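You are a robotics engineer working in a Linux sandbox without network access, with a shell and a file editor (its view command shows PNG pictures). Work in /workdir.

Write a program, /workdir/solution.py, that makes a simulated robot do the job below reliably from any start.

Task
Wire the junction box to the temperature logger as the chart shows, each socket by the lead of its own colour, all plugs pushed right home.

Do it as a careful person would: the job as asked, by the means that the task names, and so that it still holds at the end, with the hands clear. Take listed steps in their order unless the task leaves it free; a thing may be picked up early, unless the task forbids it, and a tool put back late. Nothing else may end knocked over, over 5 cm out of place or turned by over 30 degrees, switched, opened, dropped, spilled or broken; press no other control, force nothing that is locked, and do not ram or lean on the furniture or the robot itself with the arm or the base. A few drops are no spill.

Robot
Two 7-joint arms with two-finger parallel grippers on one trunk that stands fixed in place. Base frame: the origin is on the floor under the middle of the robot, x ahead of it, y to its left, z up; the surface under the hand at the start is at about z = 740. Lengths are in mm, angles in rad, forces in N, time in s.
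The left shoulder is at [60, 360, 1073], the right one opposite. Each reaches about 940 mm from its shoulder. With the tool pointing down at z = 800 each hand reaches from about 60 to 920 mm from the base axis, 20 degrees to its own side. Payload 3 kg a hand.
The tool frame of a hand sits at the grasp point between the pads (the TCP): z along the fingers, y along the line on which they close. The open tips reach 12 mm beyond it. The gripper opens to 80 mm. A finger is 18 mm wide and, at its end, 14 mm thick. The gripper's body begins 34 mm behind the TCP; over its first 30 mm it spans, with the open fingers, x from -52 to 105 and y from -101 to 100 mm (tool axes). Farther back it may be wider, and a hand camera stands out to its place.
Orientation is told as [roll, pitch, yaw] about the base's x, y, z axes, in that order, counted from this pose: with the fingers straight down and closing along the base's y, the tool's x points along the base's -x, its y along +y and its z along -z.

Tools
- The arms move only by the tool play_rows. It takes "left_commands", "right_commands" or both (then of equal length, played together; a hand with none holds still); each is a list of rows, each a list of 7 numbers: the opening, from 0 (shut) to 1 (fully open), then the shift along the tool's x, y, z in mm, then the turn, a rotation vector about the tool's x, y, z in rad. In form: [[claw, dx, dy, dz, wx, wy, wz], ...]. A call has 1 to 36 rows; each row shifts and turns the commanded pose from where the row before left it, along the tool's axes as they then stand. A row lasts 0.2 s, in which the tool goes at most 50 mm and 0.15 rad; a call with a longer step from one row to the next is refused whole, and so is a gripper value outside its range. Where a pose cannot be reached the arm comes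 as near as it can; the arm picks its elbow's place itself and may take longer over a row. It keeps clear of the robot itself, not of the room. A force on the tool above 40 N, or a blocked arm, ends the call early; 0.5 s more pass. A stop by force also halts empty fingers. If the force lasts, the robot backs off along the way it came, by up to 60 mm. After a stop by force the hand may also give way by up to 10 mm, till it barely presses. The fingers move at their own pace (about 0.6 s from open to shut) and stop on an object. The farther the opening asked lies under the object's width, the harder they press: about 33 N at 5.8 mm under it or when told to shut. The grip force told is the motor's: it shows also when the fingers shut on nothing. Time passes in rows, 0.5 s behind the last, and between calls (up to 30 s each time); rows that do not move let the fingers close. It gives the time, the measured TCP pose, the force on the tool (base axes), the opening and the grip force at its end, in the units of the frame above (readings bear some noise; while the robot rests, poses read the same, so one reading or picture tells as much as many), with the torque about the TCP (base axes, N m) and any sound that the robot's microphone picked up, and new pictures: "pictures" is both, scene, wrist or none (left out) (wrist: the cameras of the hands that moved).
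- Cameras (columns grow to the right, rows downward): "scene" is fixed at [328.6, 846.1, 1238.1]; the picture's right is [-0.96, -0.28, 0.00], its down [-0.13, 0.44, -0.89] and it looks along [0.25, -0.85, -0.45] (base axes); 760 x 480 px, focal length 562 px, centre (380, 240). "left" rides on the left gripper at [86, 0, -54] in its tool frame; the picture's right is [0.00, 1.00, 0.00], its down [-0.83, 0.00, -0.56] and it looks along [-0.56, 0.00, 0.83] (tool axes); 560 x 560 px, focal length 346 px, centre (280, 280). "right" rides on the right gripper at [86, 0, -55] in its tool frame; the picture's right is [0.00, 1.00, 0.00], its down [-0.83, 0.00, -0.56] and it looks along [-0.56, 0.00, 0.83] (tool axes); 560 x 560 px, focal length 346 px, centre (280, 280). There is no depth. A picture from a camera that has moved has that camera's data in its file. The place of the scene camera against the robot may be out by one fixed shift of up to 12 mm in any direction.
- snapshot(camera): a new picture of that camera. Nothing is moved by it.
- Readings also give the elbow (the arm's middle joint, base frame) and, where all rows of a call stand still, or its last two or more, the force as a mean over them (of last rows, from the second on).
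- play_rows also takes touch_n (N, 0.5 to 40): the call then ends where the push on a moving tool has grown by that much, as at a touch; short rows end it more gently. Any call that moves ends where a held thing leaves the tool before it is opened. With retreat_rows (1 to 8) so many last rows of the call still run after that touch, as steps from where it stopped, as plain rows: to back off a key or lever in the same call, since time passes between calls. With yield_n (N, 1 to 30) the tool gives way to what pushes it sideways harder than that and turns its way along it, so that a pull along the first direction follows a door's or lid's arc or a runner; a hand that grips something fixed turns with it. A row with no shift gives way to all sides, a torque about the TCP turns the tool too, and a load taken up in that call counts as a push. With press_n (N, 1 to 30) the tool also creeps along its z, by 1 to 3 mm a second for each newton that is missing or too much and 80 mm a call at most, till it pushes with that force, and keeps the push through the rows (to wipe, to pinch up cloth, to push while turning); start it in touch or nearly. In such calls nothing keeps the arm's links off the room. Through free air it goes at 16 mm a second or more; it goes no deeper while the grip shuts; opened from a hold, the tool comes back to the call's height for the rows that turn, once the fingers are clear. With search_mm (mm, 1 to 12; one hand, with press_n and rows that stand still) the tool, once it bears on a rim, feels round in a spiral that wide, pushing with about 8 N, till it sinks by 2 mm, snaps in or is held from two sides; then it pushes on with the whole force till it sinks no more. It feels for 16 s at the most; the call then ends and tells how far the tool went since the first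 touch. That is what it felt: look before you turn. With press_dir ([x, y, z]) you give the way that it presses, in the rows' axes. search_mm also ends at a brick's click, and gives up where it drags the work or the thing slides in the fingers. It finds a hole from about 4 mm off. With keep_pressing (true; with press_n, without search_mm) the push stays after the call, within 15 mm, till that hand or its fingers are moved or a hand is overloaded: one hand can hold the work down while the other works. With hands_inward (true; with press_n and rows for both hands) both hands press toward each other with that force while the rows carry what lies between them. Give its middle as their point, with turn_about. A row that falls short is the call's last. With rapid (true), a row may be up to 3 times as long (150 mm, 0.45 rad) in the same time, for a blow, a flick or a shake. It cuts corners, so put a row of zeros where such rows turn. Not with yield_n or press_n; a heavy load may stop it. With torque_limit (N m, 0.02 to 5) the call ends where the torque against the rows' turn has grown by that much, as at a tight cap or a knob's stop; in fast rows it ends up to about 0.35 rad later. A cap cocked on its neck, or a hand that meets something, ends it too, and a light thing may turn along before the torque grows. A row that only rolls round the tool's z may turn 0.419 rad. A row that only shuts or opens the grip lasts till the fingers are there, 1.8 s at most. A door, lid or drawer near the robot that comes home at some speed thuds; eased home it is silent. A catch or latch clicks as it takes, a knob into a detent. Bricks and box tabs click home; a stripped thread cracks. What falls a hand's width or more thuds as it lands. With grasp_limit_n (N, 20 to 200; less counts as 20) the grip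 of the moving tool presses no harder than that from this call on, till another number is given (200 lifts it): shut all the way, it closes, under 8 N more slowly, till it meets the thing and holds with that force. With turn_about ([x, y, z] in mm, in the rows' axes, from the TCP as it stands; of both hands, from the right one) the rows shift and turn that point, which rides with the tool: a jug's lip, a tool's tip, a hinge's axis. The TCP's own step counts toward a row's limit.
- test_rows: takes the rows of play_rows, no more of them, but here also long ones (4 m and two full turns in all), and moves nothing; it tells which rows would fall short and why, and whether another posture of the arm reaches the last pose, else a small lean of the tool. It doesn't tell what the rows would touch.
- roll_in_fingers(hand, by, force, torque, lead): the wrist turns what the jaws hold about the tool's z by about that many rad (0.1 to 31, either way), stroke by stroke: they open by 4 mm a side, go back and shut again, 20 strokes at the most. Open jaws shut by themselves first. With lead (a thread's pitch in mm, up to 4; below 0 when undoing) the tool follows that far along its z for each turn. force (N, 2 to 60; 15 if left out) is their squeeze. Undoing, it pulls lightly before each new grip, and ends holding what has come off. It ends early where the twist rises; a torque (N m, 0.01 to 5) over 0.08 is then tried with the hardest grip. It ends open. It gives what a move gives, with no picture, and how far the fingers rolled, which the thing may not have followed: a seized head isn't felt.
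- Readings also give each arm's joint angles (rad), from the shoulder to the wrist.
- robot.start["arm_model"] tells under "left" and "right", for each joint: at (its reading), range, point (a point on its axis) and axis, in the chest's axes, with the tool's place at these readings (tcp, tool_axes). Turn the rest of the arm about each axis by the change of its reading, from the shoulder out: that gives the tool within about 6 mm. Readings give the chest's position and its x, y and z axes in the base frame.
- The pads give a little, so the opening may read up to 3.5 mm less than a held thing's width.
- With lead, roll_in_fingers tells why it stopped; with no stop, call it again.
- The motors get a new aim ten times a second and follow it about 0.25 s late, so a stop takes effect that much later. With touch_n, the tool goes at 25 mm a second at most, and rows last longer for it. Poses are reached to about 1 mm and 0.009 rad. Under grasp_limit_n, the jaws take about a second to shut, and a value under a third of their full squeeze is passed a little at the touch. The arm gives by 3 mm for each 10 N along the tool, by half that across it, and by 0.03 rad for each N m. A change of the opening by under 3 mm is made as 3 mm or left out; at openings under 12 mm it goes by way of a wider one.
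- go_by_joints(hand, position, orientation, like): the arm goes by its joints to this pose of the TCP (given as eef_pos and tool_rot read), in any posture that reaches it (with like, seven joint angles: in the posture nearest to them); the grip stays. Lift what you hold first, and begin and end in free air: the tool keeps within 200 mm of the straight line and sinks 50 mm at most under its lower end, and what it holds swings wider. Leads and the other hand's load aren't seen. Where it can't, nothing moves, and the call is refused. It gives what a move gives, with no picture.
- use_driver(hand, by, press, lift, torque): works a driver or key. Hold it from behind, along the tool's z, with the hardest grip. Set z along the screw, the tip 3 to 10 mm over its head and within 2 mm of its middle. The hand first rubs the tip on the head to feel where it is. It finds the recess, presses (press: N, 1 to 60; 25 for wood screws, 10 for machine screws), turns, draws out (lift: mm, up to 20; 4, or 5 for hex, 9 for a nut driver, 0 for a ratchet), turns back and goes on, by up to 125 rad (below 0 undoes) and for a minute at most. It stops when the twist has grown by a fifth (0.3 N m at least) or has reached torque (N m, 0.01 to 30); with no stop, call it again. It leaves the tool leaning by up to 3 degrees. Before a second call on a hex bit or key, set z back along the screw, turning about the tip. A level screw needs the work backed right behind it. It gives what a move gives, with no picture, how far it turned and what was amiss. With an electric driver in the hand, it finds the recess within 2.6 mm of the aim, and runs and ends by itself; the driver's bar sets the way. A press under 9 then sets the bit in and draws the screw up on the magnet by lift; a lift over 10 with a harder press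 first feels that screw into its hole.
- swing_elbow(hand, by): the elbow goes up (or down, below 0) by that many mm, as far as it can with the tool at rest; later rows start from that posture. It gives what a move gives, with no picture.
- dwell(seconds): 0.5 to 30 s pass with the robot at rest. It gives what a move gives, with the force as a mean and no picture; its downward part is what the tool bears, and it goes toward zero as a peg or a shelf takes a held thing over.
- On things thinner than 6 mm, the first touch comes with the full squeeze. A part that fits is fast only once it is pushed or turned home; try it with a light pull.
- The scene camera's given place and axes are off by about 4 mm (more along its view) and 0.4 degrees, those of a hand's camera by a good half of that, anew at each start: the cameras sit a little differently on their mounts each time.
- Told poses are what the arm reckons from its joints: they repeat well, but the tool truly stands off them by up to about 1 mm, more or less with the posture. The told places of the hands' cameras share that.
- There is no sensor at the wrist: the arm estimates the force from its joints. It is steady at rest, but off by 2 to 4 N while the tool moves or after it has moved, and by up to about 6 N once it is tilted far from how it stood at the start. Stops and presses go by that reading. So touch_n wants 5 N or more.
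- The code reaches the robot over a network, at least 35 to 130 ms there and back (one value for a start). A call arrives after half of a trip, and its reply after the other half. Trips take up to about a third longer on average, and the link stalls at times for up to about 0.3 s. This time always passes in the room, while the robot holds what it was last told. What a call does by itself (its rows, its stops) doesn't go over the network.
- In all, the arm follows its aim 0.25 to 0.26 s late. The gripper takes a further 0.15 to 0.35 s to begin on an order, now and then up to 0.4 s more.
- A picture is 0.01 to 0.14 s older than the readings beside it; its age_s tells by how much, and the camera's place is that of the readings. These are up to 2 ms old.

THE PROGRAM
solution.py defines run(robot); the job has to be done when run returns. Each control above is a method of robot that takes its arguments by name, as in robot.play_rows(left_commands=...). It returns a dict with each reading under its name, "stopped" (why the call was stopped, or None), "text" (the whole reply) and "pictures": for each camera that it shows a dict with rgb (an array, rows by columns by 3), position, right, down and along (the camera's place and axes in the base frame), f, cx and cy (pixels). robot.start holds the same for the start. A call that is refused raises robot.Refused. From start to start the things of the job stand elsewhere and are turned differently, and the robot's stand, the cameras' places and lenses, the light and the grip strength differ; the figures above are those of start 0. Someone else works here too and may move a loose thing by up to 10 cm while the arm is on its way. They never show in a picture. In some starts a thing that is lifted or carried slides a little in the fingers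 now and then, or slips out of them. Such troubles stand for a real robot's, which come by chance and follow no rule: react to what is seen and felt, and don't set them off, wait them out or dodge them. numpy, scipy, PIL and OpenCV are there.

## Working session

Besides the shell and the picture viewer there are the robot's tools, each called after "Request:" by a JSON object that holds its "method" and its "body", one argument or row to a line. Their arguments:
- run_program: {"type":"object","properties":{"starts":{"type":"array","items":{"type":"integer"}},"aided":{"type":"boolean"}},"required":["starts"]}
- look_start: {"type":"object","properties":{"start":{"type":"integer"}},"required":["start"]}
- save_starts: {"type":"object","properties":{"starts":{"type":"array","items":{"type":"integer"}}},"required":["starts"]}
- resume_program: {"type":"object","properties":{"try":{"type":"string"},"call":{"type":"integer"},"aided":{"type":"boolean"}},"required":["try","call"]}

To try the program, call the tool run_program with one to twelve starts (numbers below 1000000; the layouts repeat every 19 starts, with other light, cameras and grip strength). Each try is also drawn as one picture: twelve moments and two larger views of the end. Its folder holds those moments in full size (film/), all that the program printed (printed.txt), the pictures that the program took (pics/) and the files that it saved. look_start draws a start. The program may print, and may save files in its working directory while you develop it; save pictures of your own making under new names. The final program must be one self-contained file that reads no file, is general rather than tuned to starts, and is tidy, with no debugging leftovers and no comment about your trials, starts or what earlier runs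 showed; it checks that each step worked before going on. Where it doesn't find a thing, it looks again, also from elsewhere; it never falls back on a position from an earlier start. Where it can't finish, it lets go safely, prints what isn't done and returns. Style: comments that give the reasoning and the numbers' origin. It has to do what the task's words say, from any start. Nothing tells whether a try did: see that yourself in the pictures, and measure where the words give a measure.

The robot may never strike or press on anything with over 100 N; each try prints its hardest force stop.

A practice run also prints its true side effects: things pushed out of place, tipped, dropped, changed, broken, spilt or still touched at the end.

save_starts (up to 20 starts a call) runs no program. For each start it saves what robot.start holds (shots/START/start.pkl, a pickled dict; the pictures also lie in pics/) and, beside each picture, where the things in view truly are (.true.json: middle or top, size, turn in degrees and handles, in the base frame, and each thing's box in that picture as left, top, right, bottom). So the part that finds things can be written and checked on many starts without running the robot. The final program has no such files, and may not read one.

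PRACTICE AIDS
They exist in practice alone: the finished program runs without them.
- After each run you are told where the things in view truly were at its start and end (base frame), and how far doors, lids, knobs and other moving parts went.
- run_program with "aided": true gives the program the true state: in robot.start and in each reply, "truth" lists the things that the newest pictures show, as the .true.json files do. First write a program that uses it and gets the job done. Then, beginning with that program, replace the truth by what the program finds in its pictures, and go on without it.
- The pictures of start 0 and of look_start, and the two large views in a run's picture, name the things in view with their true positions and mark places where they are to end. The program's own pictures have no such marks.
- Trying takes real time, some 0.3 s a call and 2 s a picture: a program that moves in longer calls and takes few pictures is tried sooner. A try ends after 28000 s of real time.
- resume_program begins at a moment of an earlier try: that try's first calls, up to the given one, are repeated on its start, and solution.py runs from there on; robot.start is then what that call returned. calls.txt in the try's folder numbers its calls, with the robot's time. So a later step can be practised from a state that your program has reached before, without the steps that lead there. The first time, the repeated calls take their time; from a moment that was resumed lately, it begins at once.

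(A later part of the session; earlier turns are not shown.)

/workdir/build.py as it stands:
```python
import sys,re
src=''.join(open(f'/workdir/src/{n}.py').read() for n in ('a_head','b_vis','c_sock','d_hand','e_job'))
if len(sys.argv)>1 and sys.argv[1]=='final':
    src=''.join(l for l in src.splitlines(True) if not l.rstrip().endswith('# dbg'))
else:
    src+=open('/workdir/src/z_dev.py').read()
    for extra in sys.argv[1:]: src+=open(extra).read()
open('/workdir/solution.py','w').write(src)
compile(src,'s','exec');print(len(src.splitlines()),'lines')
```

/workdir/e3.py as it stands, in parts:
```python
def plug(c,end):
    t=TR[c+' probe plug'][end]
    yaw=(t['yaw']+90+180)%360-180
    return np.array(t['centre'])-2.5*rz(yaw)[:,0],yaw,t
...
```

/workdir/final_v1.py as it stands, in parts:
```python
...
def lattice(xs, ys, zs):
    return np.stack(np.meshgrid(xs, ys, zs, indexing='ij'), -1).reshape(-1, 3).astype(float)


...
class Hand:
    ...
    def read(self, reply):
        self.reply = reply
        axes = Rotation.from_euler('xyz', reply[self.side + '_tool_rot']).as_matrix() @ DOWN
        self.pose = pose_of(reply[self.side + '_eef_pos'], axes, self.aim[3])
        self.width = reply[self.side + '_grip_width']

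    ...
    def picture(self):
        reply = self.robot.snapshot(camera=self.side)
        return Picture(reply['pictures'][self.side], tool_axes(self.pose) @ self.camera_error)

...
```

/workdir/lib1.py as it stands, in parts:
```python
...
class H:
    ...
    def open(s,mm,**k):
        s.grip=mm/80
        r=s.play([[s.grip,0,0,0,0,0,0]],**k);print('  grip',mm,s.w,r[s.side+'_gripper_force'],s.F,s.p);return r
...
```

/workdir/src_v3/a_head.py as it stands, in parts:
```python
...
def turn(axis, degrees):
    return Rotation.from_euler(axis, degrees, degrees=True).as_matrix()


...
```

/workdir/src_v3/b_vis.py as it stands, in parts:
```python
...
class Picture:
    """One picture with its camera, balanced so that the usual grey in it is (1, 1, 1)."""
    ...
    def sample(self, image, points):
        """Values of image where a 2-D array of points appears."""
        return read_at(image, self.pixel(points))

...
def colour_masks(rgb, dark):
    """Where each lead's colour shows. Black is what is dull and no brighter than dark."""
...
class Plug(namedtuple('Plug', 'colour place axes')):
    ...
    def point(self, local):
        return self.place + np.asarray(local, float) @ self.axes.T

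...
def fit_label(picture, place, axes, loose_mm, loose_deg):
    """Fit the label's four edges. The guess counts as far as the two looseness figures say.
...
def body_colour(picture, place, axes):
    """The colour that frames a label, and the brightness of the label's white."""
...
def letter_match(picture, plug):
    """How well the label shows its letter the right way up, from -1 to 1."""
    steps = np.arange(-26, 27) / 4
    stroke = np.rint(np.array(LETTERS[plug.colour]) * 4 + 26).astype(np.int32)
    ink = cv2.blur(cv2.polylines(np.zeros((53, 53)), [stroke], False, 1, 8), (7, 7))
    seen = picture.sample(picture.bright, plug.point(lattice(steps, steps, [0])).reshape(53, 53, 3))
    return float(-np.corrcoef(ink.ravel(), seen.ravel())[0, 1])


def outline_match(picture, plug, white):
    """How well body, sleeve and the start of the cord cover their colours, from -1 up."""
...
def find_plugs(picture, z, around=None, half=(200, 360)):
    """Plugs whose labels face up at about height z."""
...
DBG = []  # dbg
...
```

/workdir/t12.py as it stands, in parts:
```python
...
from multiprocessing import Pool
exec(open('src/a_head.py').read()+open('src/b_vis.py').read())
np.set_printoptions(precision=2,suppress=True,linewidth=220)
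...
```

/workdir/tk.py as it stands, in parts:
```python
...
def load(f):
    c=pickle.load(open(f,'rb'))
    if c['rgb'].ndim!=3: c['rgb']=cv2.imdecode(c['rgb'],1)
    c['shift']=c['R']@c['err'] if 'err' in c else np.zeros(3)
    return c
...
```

```bash
cd /workdir; python3 - <<'E'
import glob,json,os,numpy as np
for s in (35,37,42,46,49):
    d=f'runs/022_start{s}'
    out=[]
    for f in sorted(glob.glob(d+'/pics/*.json')):
        j=json.load(open(f)); n=os.path.basename(f)[:-5]
        p=j.get('position') or j.get('camera',{}).get('position')
        if p is None: print(j); break
        out.append('%s%s(%.0f,%.0f,%.0f)'%(n[:3],n[4],*p))
    print(s,' '.join(out)); print()
E
```

```text
35 000l(413,225,1172) 000r(470,-242,1144) 000s(374,773,1424) 003l(544,299,1045) 006l(545,-82,1045) 010r(502,-261,878) 013r(573,-177,878) 017l(464,404,877) 019l(535,320,877) 022l(547,73,1010) 024l(497,271,1030) 027l(497,-113,1029) 032r(655,-171,864) 044r(497,-109,1029) 048l(518,38,860) 056l(555,29,834) 058l(567,27,834) 069l(495,-108,1029) 072l(497,273,1030) 075l(659,250,863) 087l(497,271,1030) 089l(491,273,860) 096l(558,326,838) 098l(569,329,839) 109l(497,272,1030) 112l(620,315,863) 123l(497,271,1030) 126l(521,168,861) 132l(556,162,838) 134l(566,164,837) 144l(498,272,1029) 147l(497,-111,1029) 151r(622,-103,864) 162r(498,-110,1030) 164r(529,-112,861) 171r(557,-245,838) 173r(568,-244,839) 183r(497,-107,1030) 185r(590,-167,861) 192r(557,-25,838) 194r(570,-25,845) 204r(497,-107,1030) 207l(498,271,1029) 210l(585,251,860) 216l(559,383,840) 218l(566,385,840) 228l(498,273,1030) 230l(551,315,862) 237l(558,218,839) 239l(566,219,840) 248l(498,272,1030) 251l(497,-109,1030) 254r(550,-102,863) 261r(558,-82,840) 263r(562,-80,837) 272r(497,-109,1030) 274r(512,-167,862) 281r(556,-135,838) 283r(571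,-134,848) 292r(498,-107,1030) 296l(499,270,1030) 298l(514,250,861) 304l(559,272,839) 306l(566,274,839) 316l(498,271,1030) 318l(497,-109,1029)

37 000l(446,325,1076) 000r(408,-169,1134) 000s(372,190,1782) 003l(546,300,1045) 006l(546,-80,1045) 010r(504,-254,878) 013r(576,-170,878) 017l(467,408,877) 019l(538,322,878) 022l(547,78,1010) 024l(497,276,1029) 027l(497,-106,1029) 032r(656,-166,864) 044r(498,-106,1031) 048l(518,44,859) 056l(556,31,833) 058l(568,30,832) 069l(498,-106,1030) 072l(499,276,1030) 075l(662,253,864) 087l(498,277,1030) 089l(486,276,861) 096l(560,332,840) 098l(570,331,838) 109l(500,277,1030) 112l(623,319,862) 123l(499,276,1030) 126l(519,177,860) 132l(555,167,836) 134l(567,167,836) 144l(499,277,1030) 147l(498,-106,1030) 151r(623,-99,864) 160r(498,-105,1031) 162r(639,-103,864) 173r(498,-105,1031) 176r(532,-114,860) 182r(559,-244,838) 184r(569,-244,838) 194r(498,-105,1030) 196r(589,-167,861) 203r(558,-24,839) 205r(564,-25,839) 215r(498,-106,1030) 218l(500,276,1029) 221l(590,254,860) 227l(559,386,840) 229l(570,385,840) 239l(500,276,1030) 241l(553,319,861) 248l(560,223,837) 250l(569,222,836) 259l(500,276,1030) 261l(498,-106,1030) 265r(551,-102,861) 271r(559,-78,839) 273r(568,-80,838) 283r(498,-106,1030) 285r(513,-167,861) 291r(558,-134,839) 294r(568,-135,840) 303r(497,-105,1030) 306l(499,276,1029) 309l(514,254,860) 315l(559,277,837) 317l(568,277,837) 326l(500,276,1029) 329l(498,-106,1030)

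42 000l(415,240,1078) 000r(499,-135,1070) 000s(400,-136,1744) 003l(546,299,1045) 006l(545,-81,1046) 010r(476,-206,878) 013r(547,-121,878) 017l(478,392,877) 019l(548,308,877) 022l(596,128,1010) 024l(547,325,1030) 027l(547,-58,1029) 031r(704,-118,864) 041r(546,-57,1031) 044r(707,-113,865) 056r(547,-57,1030) 060l(570,86,861) 068l(606,79,836) 070l(617,78,834) 081l(548,-59,1030) 083l(547,324,1030) 086l(708,300,865) 098l(549,325,1031) 100l(535,329,861) 107l(608,380,839) 109l(619,380,839) 119l(548,326,1030) 122l(672,368,862) 133l(547,325,1030) 136l(574,220,860) 142l(597,217,817) 144l(610,215,815) 154l(548,324,1031) 157l(546,-58,1029) 160r(671,-51,865) 172r(546,-58,1031) 174r(578,-54,862) 181r(609,-195,837) 183r(619,-195,837) 192r(547,-58,1031) 195r(638,-114,853) 201r(602,24,831) 203r(612,23,830) 213r(548,-58,1030) 216l(549,324,1030) 219l(639,301,860) 225l(609,435,840) 227l(618,435,840) 237l(548,324,1030) 239l(601,368,862) 246l(608,270,838) 248l(618,270,838) 257l(548,324,1030) 259l(549,-59,1030) 263r(597,-52,861) 269r(607,-30,838) 271r(618,-32,838) 281r(546,-58,1030) 283r(562,-119,861) 290r(608,-86,838) 292r(618,-87,839) 301r(548,-58,1030) 304l(548,323,1030) 307l(563,302,861) 313l(608,323,839) 315l(617,325,838) 324l(548,324,1030) 327l(548,-59,1030)

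46 000l(399,262,1122) 000r(574,-128,1089) 000s(502,195,1795) 004l(544,299,1045) 006l(544,-82,1045) 010r(532,-158,877) 013r(604,-73,878) 017l(532,440,878) 019l(603,356,877) 022l(650,176,1011) 024l(601,373,1030) 027l(601,-9,1030) 031r(756,-69,864) 044r(597,-9,1031) 048l(620,115,859) 056l(654,128,833) 058l(666,129,833) 069l(596,-10,1029) 071l(596,373,1029) 074l(777,353,865) 086l(596,373,1030) 088l(582,372,859) 095l(657,428,841) 097l(666,429,839) 108l(596,373,1030) 111l(720,416,864) 122l(596,373,1029) 125l(619,268,860) 131l(654,263,836) 133l(664,263,836) 143l(596,372,1030) 146l(597,-10,1029) 149r(724,-4,863) 161r(598,-10,1030) 163r(627,-16,861) 170r(656,-147,835) 172r(667,-147,833) 182r(596,-8,1030) 184r(691,-70,861) 195r(599,-8,1030) 199l(651,9,852) 205l(652,73,832) 207l(662,74,832) 217l(598,-9,1030) 219l(598,373,1030) 221l(685,350,862) 228l(657,481,841) 230l(667,483,841) 240l(597,372,1030) 242l(650,415,861) 249l(658,318,839) 251l(667,319,839) 260l(597,372,1030) 262l(599,-10,1030) 265l(650,6,840) 271l(647,16,818) 273l(659,17,818) 283l(599,-10,1031) 286r(615,-59,844) 292r(649,-38,819) 294r(658,-36,821) 304r(600,-9,1030) 307l(598,372,1030) 310l(613,349,862) 316l(658,372,839) 318l(667,374,839) 327l(598,372,1030) 330l(598,-10,1030)

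49 000l(469,319,1072) 000r(582,-208,1143) 000s(476,302,1772) 003l(545,298,1045) 006l(544,-81,1045) 010r(526,-159,878) 013r(597,-75,878) 017l(526,442,878) 019l(597,359,878) 022l(647,176,1011) 024l(598,375,1029) 027l(597,-8,1029) 031r(755,-70,865) 044r(597,-8,1031) 048l(624,119,860) 056l(656,130,834) 058l(666,129,834) 069l(597,-9,1030) 072l(597,373,1030) 075l(757,351,864) 087l(597,372,1030) 089l(582,373,860) 096l(657,428,838) 098l(667,428,838) 109l(596,374,1030) 111l(721,416,864) 123l(596,374,1030) 126l(618,268,860) 132l(655,261,836) 134l(666,264,836) 144l(596,373,1030) 147l(597,-10,1030) 151r(720,-1,863) 162r(597,-9,1030) 164r(627,-15,860) 171r(655,-145,836) 173r(665,-146,834) 183r(597,-8,1030) 185r(689,-68,861) 197r(597,-8,1030) 200l(644,27,852) 207l(653,75,828) 209l(663,74,829) 218l(598,-8,1030) 221l(597,373,1030) 223l(686,350,861) 233l(599,373,1030) 235l(684,345,862) 241l(651,483,842) 243l(660,485,843) 253l(597,374,1029) 255l(650,416,861) 262l(657,320,838) 264l(666,321,838) 273l(597,373,1030) 276l(597,-10,1029) 278l(648,8,839) 284l(646,16,818) 286l(658,18,819) 296l(597,-10,1030) 299r(613,-59,843) 306r(646,-37,820) 308r(658,-37,821) 317r(598,-9,1030) 320l(597,373,1030) 323l(614,351,862) 329l(658,373,839) 331l(665,375,839) 340l(597,374,1030) 343l(598,-8,1030)
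```

```bash
cd /workdir; python3 - <<'E'
import glob,cv2,numpy as np
rows=[]
for s,ns in ((37,(151,160,162)),(42,(31,41,44)),(49,(223,233,235))):
    r=[]
    for n in ns:
        im=cv2.imread(glob.glob(f'runs/022_start{s}/pics/{n:03d}_*.png')[0]); cv2.putText(im,f'{s} #{n}',(5,22),0,0.7,(0,255,255),2); r.append(im)
    rows.append(np.hstack(r))
cv2.imwrite('show.png',cv2.resize(np.vstack(rows),None,fx=0.85,fy=0.85,interpolation=cv2.INTER_AREA))
E
sed -n 122,134p runs/022_start37/calls.txt; echo; sed -n 22,36p runs/022_start42/calls.txt; echo; sed -n 184,196p runs/022_start49/calls.txt
```

```text
122 219.7 s play_rows
123 219.8 s snapshot
124 220.9 s play_rows
125 223.5 s play_rows
126 224.5 s play_rows
127 226.1 s play_rows
128 227.2 s play_rows
129 228.4 s play_rows
130 232.0 s play_rows
131 232.0 s snapshot
132 239.7 s play_rows
133 239.8 s snapshot
134 240.9 s play_rows

22 48.9 s play_rows
23 53.9 s play_rows
24 53.9 s snapshot
25 55.0 s play_rows
26 57.4 s play_rows
27 58.5 s play_rows
28 59.8 s play_rows
29 61.0 s play_rows
30 62.1 s play_rows
31 65.9 s play_rows
32 65.9 s snapshot
33 73.1 s play_rows
34 73.1 s snapshot
35 74.3 s play_rows
36 76.8 s play_rows

184 313.3 s snapshot
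185 318.1 s play_rows
186 318.1 s snapshot
187 324.4 s play_rows
188 324.4 s snapshot
189 325.5 s play_rows
190 327.6 s play_rows
191 329.2 s play_rows
192 329.9 s play_rows
193 331.9 s play_rows
194 332.7 s play_rows
195 333.8 s play_rows
196 337.6 s play_rows
```

View /workdir/show.png

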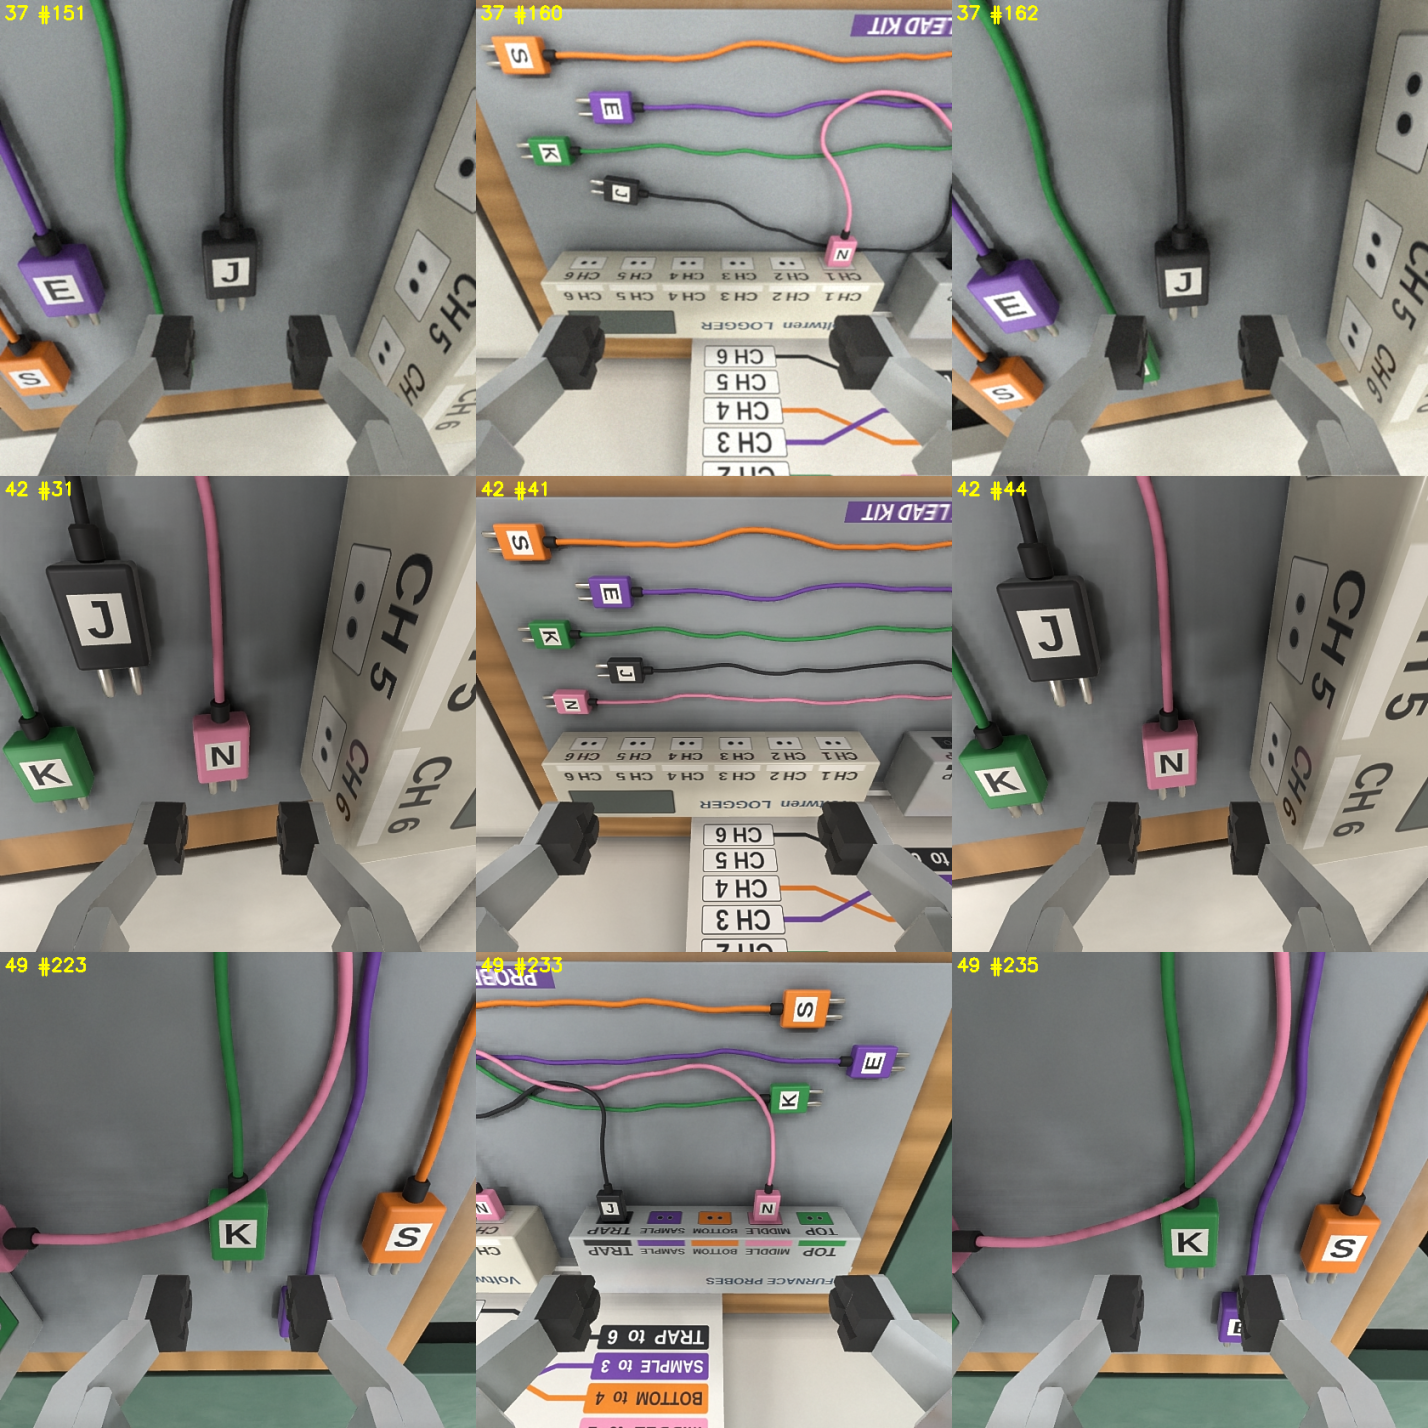

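```bash
cd /workdir; cat > solution.py <<'E'
def run(robot):
    print([l for l in robot.start['text'].split('\n') if not any(k in l for k in ('joint','elbow','chest','moment'))])
E
cat > t13.py <<'E'
import pickle,cv2,numpy as np,sys,importlib
S=importlib.import_module(sys.argv[1])
def load(d,n):
    p=pickle.load(open(f'runs/{d}/p{n:03d}.pkl','rb')); p['rgb']=cv2.imdecode(p['rgb'],1)
    return S.Picture(p,p['R']@p['err'])
for n in (51,52,53,54,55,56,57,58,59,60,61,62,66):
    pic=load('021_start7',n)
    at=np.array([640,343,763.])
    place,axes,found=S.fit_label(pic,at,S.turn('z',90),10,(5,5,15))
    col,white=S.body_colour(pic,place,axes)
    pl=S.Plug('green',place,axes)
    got=[(p.colour,p.place.round(1),round(p.yaw)) for p in S.find_plugs(pic,763 if n in (53,56,58,60) else 772.75,at,(40,40))]
    print(n,place.round(1),round(pl.yaw),'found %.2f'%found,col,'letter %.2f outline %.2f'%(S.letter_match(pic,pl),S.outline_match(pic,pl,white)),got)
E
python3 t13.py final_v1
```

```text
51 [639.6 342.  764.1] 88 found 0.82 green letter 0.92 outline 0.55 [('green', array([623.4, 329.2, 812. ]), 103)]
52 [639.3 341.9 764.2] 89 found 0.80 green letter 0.93 outline 0.51 [('green', array([631. , 337.3, 789. ]), 92)]
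53 [638.7 342.9 762.6] 89 found 0.82 green letter 0.49 outline 0.64 []
54 [640.5 342.5 761.7] 89 found 0.84 green letter 0.91 outline 0.56 [('green', array([623.1, 328.6, 813.1]), 103)]
55 [640.1 342.1 762.7] 89 found 0.80 green letter 0.93 outline 0.56 [('green', array([632.4, 337.8, 785.6]), 91)]
56 [638.4 342.4 762.7] 90 found 0.84 green letter 0.48 outline 0.60 []
57 [640.5 342.6 761.5] 89 found 0.82 green letter 0.92 outline 0.54 [('green', array([622.6, 328.2, 814.5]), 104)]
58 [638.7 342.7 762.7] 89 found 0.82 green letter 0.54 outline 0.64 []
59 [639.2 341.4 764.3] 89 found 0.80 green letter 0.92 outline 0.58 [('green', array([636.1, 338.8, 773.5]), 91)]
60 [638.6 342.7 762.8] 89 found 0.80 green letter 0.51 outline 0.65 []
61 [639.7 341.9 763.7] 89 found 0.82 green letter 0.92 outline 0.53 [('green', array([636.9, 339.4, 771.8]), 91)]
62 [639.2 341.8 764.8] 89 found 0.80 green letter 0.93 outline 0.43 [('green', array([631.6, 337.6, 787.4]), 91)]
66 [639.9 343.6 764.5] 89 found 1.00 green letter 0.91 outline 0.23 [('green', array([639.6, 344. , 765.3]), 89)]
```

Request:
{"method": "resume_program", "body": {
  "try": "022_start37",
  "call": 127
}}

```text
start 37: the program ran to its end; ended at 226 s after 0 calls; force stops 0; side effects: none; picture: runs/023_start37/film.png
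truly, at the start (base frame, mm): green probe lead middle [588.0, 43.0, 753.0]; green probe plug middle [588.0, 346.0, 756.0], turned 0.0 degrees; green probe plug middle [588.0, -260.0, 756.0], turned -180.0 degrees; pink probe lead middle [663.0, 43.0, 753.0]; pink probe plug middle [664.0, 346.0, 756.0], turned 0.0 degrees; pink probe plug middle [664.0, -260.0, 756.0], turned -180.0 degrees; orange probe lead middle [511.0, 43.0, 753.0]; orange probe plug middle [512.0, 346.0, 756.0], turned 0.0 degrees; orange probe plug middle [512.0, -260.0, 756.0], turned -180.0 degrees; purple probe lead middle [550.0, 107.0, 753.0]; purple probe plug middle [550.0, 410.0, 756.0], turned 0.0 degrees; purple probe plug middle [550.0, -196.0, 756.0], turned -180.0 degrees; black probe lead middle [626.0, 107.0, 753.0]; black probe plug middle [626.0, 410.0, 756.0], turned 0.0 degrees; black probe plug middle [626.0, -196.0, 756.0], turned -180.0 degrees; junction box middle [752.0, 275.0, 779.0], turned -90.0 degrees
truly, at the end (base frame, mm): green probe lead middle [588.0, 43.0, 753.0]; green probe plug middle [588.0, 346.0, 756.0], turned 0.0 degrees; green probe plug middle [588.0, -260.0, 756.0], turned -180.0 degrees; pink probe lead middle [584.0, 150.0, 762.0]; pink probe plug middle [693.0, 330.0, 776.0], turned -90.0 degrees; pink probe plug middle [693.0, 30.0, 776.0], turned -90.0 degrees; orange probe lead middle [510.0, 43.0, 753.0]; orange probe plug middle [512.0, 346.0, 756.0], turned 0.0 degrees; orange probe plug middle [512.0, -260.0, 756.0], turned -180.0 degrees; purple probe lead middle [550.0, 107.0, 753.0]; purple probe plug middle [550.0, 410.0, 756.0], turned 0.0 degrees; purple probe plug middle [550.0, -196.0, 756.0], turned -180.0 degrees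; black probe lead middle [658.0, 51.0, 757.0]; black probe plug middle [693.0, 165.0, 776.0], turned -90.0 degrees; black probe plug middle [628.0, -202.0, 756.0], turned 171.0 degrees; temperature logger middle [752.0, -107.0, 779.0], turned -90.0 degrees
['time_s: 226.1', 'left_eef_pos: [480.1, 479.8, 948.9]', 'left_tool_rot: [-0.002, 0.0, 0.0]', 'left_ft_force: [-0.4, -0.9, 0.3]', 'left_grip_width: 79.5', 'left_gripper_force: 0.0', 'right_eef_pos: [624.5, -182.5, 803.7]', 'right_tool_rot: [0.096, -0.004, -1.478]', 'right_ft_force: [-1.3, -0.1, -0.7]', 'right_grip_width: 0.0', 'right_gripper_force: 29.5', 'stopped in row 5 (right hand): the held thing left the tool; the commanded pose is now the measured one']
```

Request:
{"method": "resume_program", "body": {
  "try": "022_start42",
  "call": 28
}}

```text
start 42: the program ran to its end; ended at 60 s after 0 calls; force stops 0; side effects: none; picture: runs/024_start42/film.png
truly, at the start (base frame, mm): green probe lead middle [638.0, 93.0, 753.0]; green probe plug middle [638.0, 396.0, 756.0], turned 0.0 degrees; green probe plug middle [638.0, -210.0, 756.0], turned -180.0 degrees; pink probe lead middle [713.0, 93.0, 753.0]; pink probe plug middle [714.0, 396.0, 756.0], turned 0.0 degrees; pink probe plug middle [714.0, -210.0, 756.0], turned -180.0 degrees; orange probe lead middle [561.0, 93.0, 753.0]; orange probe plug middle [562.0, 396.0, 756.0], turned 0.0 degrees; orange probe plug middle [562.0, -210.0, 756.0], turned -180.0 degrees; purple probe lead middle [600.0, 157.0, 753.0]; purple probe plug middle [600.0, 460.0, 756.0], turned 0.0 degrees; purple probe plug middle [600.0, -146.0, 756.0], turned -180.0 degrees; black probe lead middle [676.0, 157.0, 753.0]; black probe plug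 middle [676.0, 460.0, 756.0], turned 0.0 degrees; black probe plug middle [676.0, -146.0, 756.0], turned -180.0 degrees; temperature logger middle [802.0, -57.0, 779.0], turned -90.0 degrees
truly, at the end (base frame, mm): green probe lead middle [638.0, 93.0, 753.0]; green probe plug middle [638.0, 396.0, 756.0], turned 0.0 degrees; green probe plug middle [638.0, -210.0, 756.0], turned -180.0 degrees; pink probe lead middle [713.0, 93.0, 753.0]; pink probe plug middle [714.0, 396.0, 756.0], turned 0.0 degrees; pink probe plug middle [714.0, -211.0, 756.0], turned 179.0 degrees; orange probe lead middle [561.0, 93.0, 753.0]; orange probe plug middle [562.0, 396.0, 756.0], turned 0.0 degrees; purple probe lead middle [600.0, 157.0, 753.0]; purple probe plug middle [600.0, 460.0, 756.0], turned 0.0 degrees; black probe lead middle [676.0, 157.0, 753.0]; black probe plug middle [676.0, 460.0, 756.0], turned 0.0 degrees; black probe plug middle [676.0, -146.0, 756.0], turned -180.0 degrees; temperature logger middle [802.0, -57.0, 779.0], turned -90.0 degrees; probe lead kit board middle [697.0, 125.0, 753.0], turned -90.0 degrees; wiring chart middle [929.0, 125.0, 885.0], turned -90.0 degrees
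['time_s: 59.8', 'left_eef_pos: [480.4, 479.7, 949.6]', 'left_tool_rot: [-0.004, 0.002, 0.0]', 'left_ft_force: [-0.6, -0.1, 0.5]', 'left_grip_width: 80.1', 'left_gripper_force: 0.0', 'right_eef_pos: [705.7, -199.1, 804.5]', 'right_tool_rot: [0.152, 0.0, -1.544]', 'right_ft_force: [1.8, -0.5, -1.0]', 'right_grip_width: 0.0', 'right_gripper_force: 19.2', 'stopped in row 5 (right hand): the held thing left the tool; the commanded pose is now the measured one']
```

```bash
cd /workdir; cp final_v1.py solution.py; md5sum solution.py; sed -n 172,186p runs/022_start49/calls.txt
```

```text
347ead905b2b15cd070eba1655d8dfb9  solution.py
172 301.3 s play_rows
173 301.3 s snapshot
174 302.3 s play_rows
175 302.4 s snapshot
176 303.7 s play_rows
177 305.3 s play_rows
178 307.0 s play_rows
179 308.0 s play_rows
180 308.7 s play_rows
181 309.9 s play_rows
182 311.1 s play_rows
183 313.2 s play_rows
184 313.3 s snapshot
185 318.1 s play_rows
186 318.1 s snapshot
```

```bash
cd /workdir; cat > solution.py <<'E'
def run(robot):
    print([l for l in robot.start['text'].split('\n') if not any(k in l for k in ('joint','elbow','chest','moment','right'))])
E
```

```text
(no output)
```

Request:
{"method": "resume_program", "body": {
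  "try": "022_start49",
  "call": 177
}}

```text
start 49: the program ran to its end; ended at 305 s after 0 calls; force stops 0; side effects: tw green lead b is still touched; picture: runs/025_start49/film.png
truly, at the start (base frame, mm): green probe lead middle [688.0, 143.0, 753.0]; green probe plug middle [688.0, 446.0, 756.0], turned 0.0 degrees; green probe plug middle [688.0, -160.0, 756.0], turned -180.0 degrees; pink probe lead middle [763.0, 143.0, 753.0]; pink probe plug middle [764.0, 446.0, 756.0], turned 0.0 degrees; pink probe plug middle [764.0, -160.0, 756.0], turned -180.0 degrees; orange probe lead middle [611.0, 143.0, 753.0]; orange probe plug middle [612.0, 446.0, 756.0], turned 0.0 degrees; orange probe plug middle [612.0, -160.0, 756.0], turned -180.0 degrees; purple probe lead middle [650.0, 207.0, 753.0]; purple probe plug middle [650.0, 510.0, 756.0], turned 0.0 degrees; purple probe plug middle [650.0, -96.0, 756.0], turned -180.0 degrees; black probe lead middle [726.0, 207.0, 753.0]; black probe plug middle [726.0, 510.0, 756.0], turned 0.0 degrees; black probe plug middle [726.0, -96.0, 756.0], turned -180.0 degrees; probe lead kit board middle [747.0, 175.0, 753.0], turned -90.0 degrees
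truly, at the end (base frame, mm): green probe lead middle [671.0, 177.0, 757.0]; green probe plug middle [687.0, 444.0, 756.0], turned 0.0 degrees; pink probe lead middle [680.0, 254.0, 762.0]; pink probe plug middle [793.0, 430.0, 776.0], turned -90.0 degrees; orange probe lead middle [611.0, 143.0, 753.0]; orange probe plug middle [612.0, 446.0, 756.0], turned 0.0 degrees; orange probe plug middle [612.0, -160.0, 756.0], turned -180.0 degrees; purple probe lead middle [650.0, 207.0, 753.0]; purple probe plug middle [650.0, 510.0, 756.0], turned 0.0 degrees; purple probe plug middle [650.0, -96.0, 756.0], turned -180.0 degrees; black probe lead middle [705.0, 82.0, 760.0]; black probe plug middle [793.0, 265.0, 776.0], turned -90.0 degrees; black probe plug middle [793.0, -144.0, 776.0], turned -90.0 degrees; probe lead kit board middle [747.0, 175.0, 753.0], turned -90.0 degrees; temperature logger middle [853.0, -7.0, 779.0], turned -90.0 degrees; wiring chart middle [979.0, 175.0, 885.0], turned -90.0 degrees
['time_s: 305.3', 'left_eef_pos: [777.3, 75.3, 782.8]', 'left_tool_rot: [0.0, -0.11, -0.007]', 'left_ft_force: [-5.1, 2.1, 1.9]', 'left_grip_width: 24.1', 'left_gripper_force: 29.0']
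```

Request:
{"method": "resume_program", "body": {
  "try": "022_start49",
  "call": 180
}}

```text
start 49: the program ran to its end; ended at 309 s after 0 calls; force stops 0; side effects: tw green lead b is still touched; picture: runs/026_start49/film.png
truly, at the start (base frame, mm): green probe lead middle [688.0, 143.0, 753.0]; green probe plug middle [688.0, 446.0, 756.0], turned 0.0 degrees; green probe plug middle [688.0, -160.0, 756.0], turned -180.0 degrees; pink probe lead middle [763.0, 143.0, 753.0]; pink probe plug middle [764.0, 446.0, 756.0], turned 0.0 degrees; pink probe plug middle [764.0, -160.0, 756.0], turned -180.0 degrees; orange probe lead middle [611.0, 143.0, 753.0]; orange probe plug middle [612.0, 446.0, 756.0], turned 0.0 degrees; orange probe plug middle [612.0, -160.0, 756.0], turned -180.0 degrees; purple probe lead middle [650.0, 207.0, 753.0]; purple probe plug middle [650.0, 510.0, 756.0], turned 0.0 degrees; purple probe plug middle [650.0, -96.0, 756.0], turned -180.0 degrees; black probe lead middle [726.0, 207.0, 753.0]; black probe plug middle [726.0, 510.0, 756.0], turned 0.0 degrees; black probe plug middle [726.0, -96.0, 756.0], turned -180.0 degrees; probe lead kit board middle [747.0, 175.0, 753.0], turned -90.0 degrees
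truly, at the end (base frame, mm): green probe lead middle [675.0, 176.0, 756.0]; green probe plug middle [687.0, 444.0, 756.0], turned 0.0 degrees; green probe plug middle [793.0, 75.0, 776.0], turned -90.0 degrees; pink probe lead middle [680.0, 254.0, 762.0]; pink probe plug middle [793.0, 430.0, 776.0], turned -90.0 degrees; pink probe plug middle [793.0, 130.0, 776.0], turned -90.0 degrees; orange probe lead middle [611.0, 143.0, 753.0]; orange probe plug middle [612.0, 446.0, 756.0], turned 0.0 degrees; orange probe plug middle [612.0, -160.0, 756.0], turned -180.0 degrees; purple probe lead middle [650.0, 207.0, 753.0]; purple probe plug middle [650.0, 510.0, 756.0], turned 0.0 degrees; purple probe plug middle [650.0, -96.0, 756.0], turned -180.0 degrees; black probe lead middle [705.0, 82.0, 760.0]; black probe plug middle [793.0, 265.0, 776.0], turned -90.0 degrees; black probe plug middle [793.0, -144.0, 776.0], turned -90.0 degrees; temperature logger middle [853.0, -7.0, 779.0], turned -90.0 degrees
['time_s: 308.7', 'left_eef_pos: [787.1, 75.2, 782.8]', 'left_tool_rot: [0.0, -0.108, -0.006]', 'left_ft_force: [-2.1, 1.6, 0.7]', 'left_grip_width: 24.1', 'left_gripper_force: 29.0']
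```

```bash
cd /workdir; cp final_v1.py solution.py; md5sum solution.py; nproc; ls runs/0{09,15,16,18,21}*/p*.pkl | wc -l
```

```text
347ead905b2b15cd070eba1655d8dfb9  solution.py
2
2856
```

```bash
cd /workdir; md5sum solution.py final_v1.py; sed -n 186,204p runs/022_start49/calls.txt; cat > solution.py <<'E'
def run(robot):
    print([l for l in robot.start['text'].split('\n') if not any(k in l for k in ('joint','elbow','chest','moment','right'))])
E
```

```text
347ead905b2b15cd070eba1655d8dfb9  solution.py
347ead905b2b15cd070eba1655d8dfb9  final_v1.py
186 318.1 s snapshot
187 324.4 s play_rows
188 324.4 s snapshot
189 325.5 s play_rows
190 327.6 s play_rows
191 329.2 s play_rows
192 329.9 s play_rows
193 331.9 s play_rows
194 332.7 s play_rows
195 333.8 s play_rows
196 337.6 s play_rows
197 337.6 s snapshot
198 344.0 s play_rows
199 344.0 s snapshot
200 345.1 s play_rows
201 347.8 s play_rows
202 348.9 s play_rows
203 353.1 s play_rows
204 354.0 s play_rows
```

Request:
{"method": "resume_program", "body": {
  "try": "022_start49",
  "call": 190
}}

```text
start 49: the program ran to its end; ended at 328 s after 0 calls; force stops 0; side effects: tw pink lead is still touched; picture: runs/027_start49/film.png
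truly, at the start (base frame, mm): green probe lead middle [688.0, 143.0, 753.0]; green probe plug middle [688.0, 446.0, 756.0], turned 0.0 degrees; green probe plug middle [688.0, -160.0, 756.0], turned -180.0 degrees; pink probe lead middle [763.0, 143.0, 753.0]; pink probe plug middle [764.0, 446.0, 756.0], turned 0.0 degrees; pink probe plug middle [764.0, -160.0, 756.0], turned -180.0 degrees; orange probe lead middle [611.0, 143.0, 753.0]; orange probe plug middle [612.0, 446.0, 756.0], turned 0.0 degrees; orange probe plug middle [612.0, -160.0, 756.0], turned -180.0 degrees; purple probe lead middle [650.0, 207.0, 753.0]; purple probe plug middle [650.0, 510.0, 756.0], turned 0.0 degrees; purple probe plug middle [650.0, -96.0, 756.0], turned -180.0 degrees; black probe lead middle [726.0, 207.0, 753.0]; black probe plug middle [726.0, 510.0, 756.0], turned 0.0 degrees; black probe plug middle [726.0, -96.0, 756.0], turned -180.0 degrees; probe lead kit board middle [747.0, 175.0, 753.0], turned -90.0 degrees
truly, at the end (base frame, mm): green probe lead middle [675.0, 176.0, 756.0]; green probe plug middle [793.0, 75.0, 776.0], turned -90.0 degrees; pink probe lead middle [681.0, 253.0, 765.0]; pink probe plug middle [792.0, 430.0, 776.0], turned -90.0 degrees; pink probe plug middle [793.0, 130.0, 776.0], turned -90.0 degrees; orange probe lead middle [611.0, 143.0, 753.0]; orange probe plug middle [612.0, -160.0, 756.0], turned -180.0 degrees; purple probe lead middle [650.0, 207.0, 753.0]; purple probe plug middle [650.0, -96.0, 756.0], turned -180.0 degrees; black probe lead middle [705.0, 82.0, 760.0]; black probe plug middle [793.0, 265.0, 776.0], turned -90.0 degrees; black probe plug middle [793.0, -144.0, 776.0], turned -90.0 degrees; junction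 box middle [853.0, 375.0, 779.0], turned -90.0 degrees; probe lead kit board middle [747.0, 175.0, 753.0], turned -90.0 degrees; wiring chart middle [979.0, 175.0, 885.0], turned -90.0 degrees
['time_s: 327.6', 'left_eef_pos: [687.7, 436.0, 772.3]', 'left_tool_rot: [-0.002, -0.005, 1.562]', 'left_ft_force: [-2.1, 0.1, -0.3]', 'left_grip_width: 32.3', 'left_gripper_force: 0.0', "stopped in row 8 (left hand): the force on the tool changed by as much as was asked; the commanded pose now lies on the row's line, as far along as the tool got"]
```

Request:
{"method": "resume_program", "body": {
  "try": "022_start49",
  "call": 193
}}

```text
start 49: the program ran to its end; ended at 332 s after 0 calls; force stops 0; side effects: tw green lead a is still touched; picture: runs/028_start49/film.png
truly, at the start (base frame, mm): green probe lead middle [688.0, 143.0, 753.0]; green probe plug middle [688.0, 446.0, 756.0], turned 0.0 degrees; green probe plug middle [688.0, -160.0, 756.0], turned -180.0 degrees; pink probe lead middle [763.0, 143.0, 753.0]; pink probe plug middle [764.0, 446.0, 756.0], turned 0.0 degrees; pink probe plug middle [764.0, -160.0, 756.0], turned -180.0 degrees; orange probe lead middle [611.0, 143.0, 753.0]; orange probe plug middle [612.0, 446.0, 756.0], turned 0.0 degrees; orange probe plug middle [612.0, -160.0, 756.0], turned -180.0 degrees; purple probe lead middle [650.0, 207.0, 753.0]; purple probe plug middle [650.0, 510.0, 756.0], turned 0.0 degrees; purple probe plug middle [650.0, -96.0, 756.0], turned -180.0 degrees; black probe lead middle [726.0, 207.0, 753.0]; black probe plug middle [726.0, 510.0, 756.0], turned 0.0 degrees; black probe plug middle [726.0, -96.0, 756.0], turned -180.0 degrees; probe lead kit board middle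 [747.0, 175.0, 753.0], turned -90.0 degrees
truly, at the end (base frame, mm): green probe lead middle [675.0, 176.0, 756.0]; green probe plug middle [681.0, 444.0, 756.0], turned 1.0 degrees; green probe plug middle [793.0, 75.0, 776.0], turned -90.0 degrees; pink probe lead middle [680.0, 253.0, 762.0]; pink probe plug middle [792.0, 430.0, 776.0], turned -90.0 degrees; pink probe plug middle [793.0, 130.0, 776.0], turned -90.0 degrees; orange probe lead middle [611.0, 143.0, 753.0]; orange probe plug middle [612.0, 446.0, 756.0], turned 0.0 degrees; orange probe plug middle [612.0, -160.0, 756.0], turned -180.0 degrees; purple probe lead middle [650.0, 207.0, 753.0]; purple probe plug middle [650.0, 510.0, 756.0], turned 0.0 degrees; purple probe plug middle [650.0, -96.0, 756.0], turned -180.0 degrees; black probe lead middle [705.0, 82.0, 760.0]; black probe plug middle [793.0, 265.0, 776.0], turned -90.0 degrees; black probe plug middle [793.0, -144.0, 776.0], turned -90.0 degrees; junction box middle [853.0, 375.0, 779.0], turned -90.0 degrees
['time_s: 331.9', 'left_eef_pos: [686.9, 466.5, 775.5]', 'left_tool_rot: [0.0, -0.005, 1.562]', 'left_ft_force: [-2.2, 0.4, 0.7]', 'left_grip_width: 32.6', 'left_gripper_force: 0.1', "stopped in row 7 (left hand): the force on the tool changed by as much as was asked; the commanded pose now lies on the row's line, as far along as the tool got"]
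```

```bash
cd /workdir; cp final_v1.py solution.py; md5sum solution.py
```

```text
347ead905b2b15cd070eba1655d8dfb9  solution.py
```

```bash
cd /workdir; python3 - <<'E'
p='src/b_vis.py'; s=open(p).read()
a='''    seen = picture.sample(picture.bright, plug.point(lattice(steps, steps, [0])).reshape(53, 53, 3))
    return float(-np.corrcoef(ink.ravel(), seen.ravel())[0, 1])
'''
b='''    seen = picture.sample(picture.rgb, plug.point(lattice(steps, steps, [0])).reshape(53, 53, 3))
    # Another lead may lie across the label. What it hides is left out, with 1 mm for blur.
    # Asking for patches over 3 mm wide keeps the letter's own tinted fringes in.
    cord = np.any([mask for name, mask in colour_masks(seen, 0).items() if name != plug.colour], axis=0)
    bare = cv2.dilate(cv2.erode(cord.astype(np.uint8), np.ones((13, 13)), borderValue=0), np.ones((21, 21))) == 0
    if bare.mean() < 0.4:
        return 0.0
    return float(-np.corrcoef(ink[bare], seen.max(2)[bare])[0, 1])
'''
assert s.count(a)==1
open(p,'w').write(s.replace(a,b))
E
python3 build.py final; cp solution.py cand.py; cp final_v1.py solution.py; python3 t13.py cand
```

```text
1284 lines
51 [639.6 342.  764.1] 88 found 0.82 green letter 0.92 outline 0.55 [('green', array([623.4, 329.2, 812. ]), 103)]
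52 [639.3 341.9 764.2] 89 found 0.80 green letter 0.93 outline 0.51 [('green', array([631. , 337.3, 789. ]), 92)]
53 [638.7 342.9 762.6] 89 found 0.82 green letter 0.00 outline 0.64 []
54 [640.5 342.5 761.7] 89 found 0.84 green letter 0.91 outline 0.56 [('green', array([623.1, 328.6, 813.1]), 103)]
55 [640.1 342.1 762.7] 89 found 0.80 green letter 0.93 outline 0.56 [('green', array([632.4, 337.8, 785.6]), 91)]
56 [638.4 342.4 762.7] 90 found 0.84 green letter 0.00 outline 0.60 []
57 [640.5 342.6 761.5] 89 found 0.82 green letter 0.92 outline 0.54 [('green', array([622.6, 328.2, 814.5]), 104)]
58 [638.7 342.7 762.7] 89 found 0.82 green letter 0.93 outline 0.64 [('green', array([638.8, 342.7, 762.8]), 89)]
59 [639.2 341.4 764.3] 89 found 0.80 green letter 0.93 outline 0.58 [('green', array([636.1, 338.8, 773.5]), 91)]
60 [638.6 342.7 762.8] 89 found 0.80 green letter 0.92 outline 0.65 [('green', array([638.6, 342.6, 762.9]), 89)]
61 [639.7 341.9 763.7] 89 found 0.82 green letter 0.92 outline 0.53 [('green', array([636.9, 339.4, 771.8]), 91)]
62 [639.2 341.8 764.8] 89 found 0.80 green letter 0.93 outline 0.43 [('green', array([631.6, 337.6, 787.4]), 91)]
66 [639.9 343.6 764.5] 89 found 1.00 green letter 0.91 outline 0.23 [('green', array([639.6, 344. , 765.3]), 89)]
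```

```bash
cd /workdir; python3 - <<'E'
p='src/b_vis.py'; s=open(p).read()
i=s.index("    # Another lead may lie across the label."); j=s.index("        return 0.0\n",i)
s=s[:i]+'''    # Another lead may lie across the label and hide half of it. That part is left out;
    # smoothing over 1 mm widens it a little and keeps the letter's own tinted fringes in.
    cord = np.any([mask for name, mask in colour_masks(seen, 0).items() if name != plug.colour], axis=0)
    bare = cv2.GaussianBlur(cord.astype(float), (0, 0), 4) < 0.3
    if bare.mean() < 0.3:
'''+s[j:]
open(p,'w').write(s)
E
python3 build.py final; cp solution.py cand.py; cp final_v1.py solution.py; python3 t13.py cand | sed -n '3p;6p;8p;10p'
cat > t14.py <<'E'
import pickle,cv2,numpy as np,glob,sys,warnings
from multiprocessing import Pool
import final_v1 as A, cand as B
cv2.setNumThreads(1)
new=B.letter_match
def job(f):
    p=pickle.load(open(f,'rb')); p['rgb']=cv2.imdecode(p['rgb'],1)
    pic=B.Picture(p,p['R']@p['err']); rec=[]
    def spy(picture,plug):
        v=new(picture,plug); rec.append((plug,A.letter_match(picture,plug),v)); return v
    B.letter_match=spy
    if p['p'][2]>900: B.find_plugs(pic,772.75)
    else:
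        held=p['w']<27
        B.find_plugs(pic,p['p'][2] if held else 763,p['p'],(45,45))
    out=[]
    for k in range(0,len(rec),5):
        g=rec[k:k+5]; pl=g[4][0]
        out.append((f,pl.colour,pl.place,pl.yaw,g[4][1],g[4][2],max(x[1] for x in g[:4])))
    return out
if __name__=='__main__':
    fs=sorted(f for r in ('009','015','016','018','021') for f in glob.glob(f'runs/{r}*/p*.pkl'))
    with Pool(2) as P: res=[x for o in P.imap(job,fs,16) for x in o]
    pickle.dump(res,open('t14.pkl','wb')); print(len(fs),len(res))
E
OMP_NUM_THREADS=1 OPENBLAS_NUM_THREADS=1 timeout 3000 python3 t14.py
```

```text
1284 lines
53 [638.7 342.9 762.6] 89 found 0.82 green letter 0.93 outline 0.64 [('green', array([638.7, 342.9, 762.7]), 89)]
56 [638.4 342.4 762.7] 90 found 0.84 green letter 0.92 outline 0.60 [('green', array([638.4, 342.4, 762.7]), 90)]
58 [638.7 342.7 762.7] 89 found 0.82 green letter 0.92 outline 0.64 [('green', array([638.8, 342.7, 762.8]), 89)]
60 [638.6 342.7 762.8] 89 found 0.80 green letter 0.92 outline 0.65 [('green', array([638.6, 342.6, 762.9]), 89)]
Still running in the background as job /tmp/bash_jobs.1000/242b9de9a824 (pid 6065).
```

```bash
cd /workdir; tail -3 /tmp/bash_jobs.1000/242b9de9a824/stdout; head -c 600 /tmp/bash_jobs.1000/242b9de9a824/stderr; python3 - <<'E'
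import pickle,numpy as np,collections
r=pickle.load(open('t14.pkl','rb'))
old=np.array([x[6] if not x[4]>0.55 else x[4] for x in r]); o=np.array([x[4] for x in r]); n=np.array([x[5] for x in r])
print('both',((o>.55)&(n>.55)).sum(),'neither',((o<=.55)&(n<=.55)).sum())
for name,m in (('gained',(o<=.55)&(n>.55)),('lost',(old>.55)&(n<=.55))):
    print(name,m.sum())
    for k in np.flatnonzero(m)[:40]:
        x=r[k]; print('  ',x[0][5:],x[1],x[2].round(),round(x[3]),'%.2f %.2f %.2f'%x[4:])
print(np.histogram(n[n>.55],[.55,.6,.7,.8,.9,1])[0],np.histogram(o[o>.55],[.55,.6,.7,.8,.9,1])[0])
E
```

```text
58 [638.7 342.7 762.7] 89 found 0.82 green letter 0.92 outline 0.64 [('green', array([638.8, 342.7, 762.8]), 89)]
60 [638.6 342.7 762.8] 89 found 0.80 green letter 0.92 outline 0.65 [('green', array([638.6, 342.6, 762.9]), 89)]
2856 8350
both 7572 neither 774
gained 4
   021_start7/p053.pkl green [639. 343. 763.] 89 0.49 0.93 0.49
   021_start7/p056.pkl green [638. 342. 763.] 90 0.48 0.92 0.48
   021_start7/p058.pkl green [639. 343. 763.] 89 0.54 0.93 0.54
   021_start7/p060.pkl green [639. 343. 763.] 89 0.51 0.92 0.51
lost 0
[  13   17  267 2350 4929] [  14    9  225 2267 5057]
```

```bash
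cd /workdir; python3 build.py final; cp solution.py final_v2.py; md5sum solution.py; diff final_v1.py solution.py; awk 'length>110{print FNR": "length}' solution.py; grep -c "dbg\|DBG\|open(" solution.py
```

```text
1284 lines
391a253fdb3dc2ea5ea60d27361835ac  solution.py
238,239c238,245
<     seen = picture.sample(picture.bright, plug.point(lattice(steps, steps, [0])).reshape(53, 53, 3))
<     return float(-np.corrcoef(ink.ravel(), seen.ravel())[0, 1])
---
>     seen = picture.sample(picture.rgb, plug.point(lattice(steps, steps, [0])).reshape(53, 53, 3))
>     # Another lead may lie across the label and hide half of it. That part is left out;
>     # smoothing over 1 mm widens it a little and keeps the letter's own tinted fringes in.
>     cord = np.any([mask for name, mask in colour_masks(seen, 0).items() if name != plug.colour], axis=0)
>     bare = cv2.GaussianBlur(cord.astype(float), (0, 0), 4) < 0.3
>     if bare.mean() < 0.3:
>         return 0.0
>     return float(-np.corrcoef(ink[bare], seen.max(2)[bare])[0, 1])
0
```

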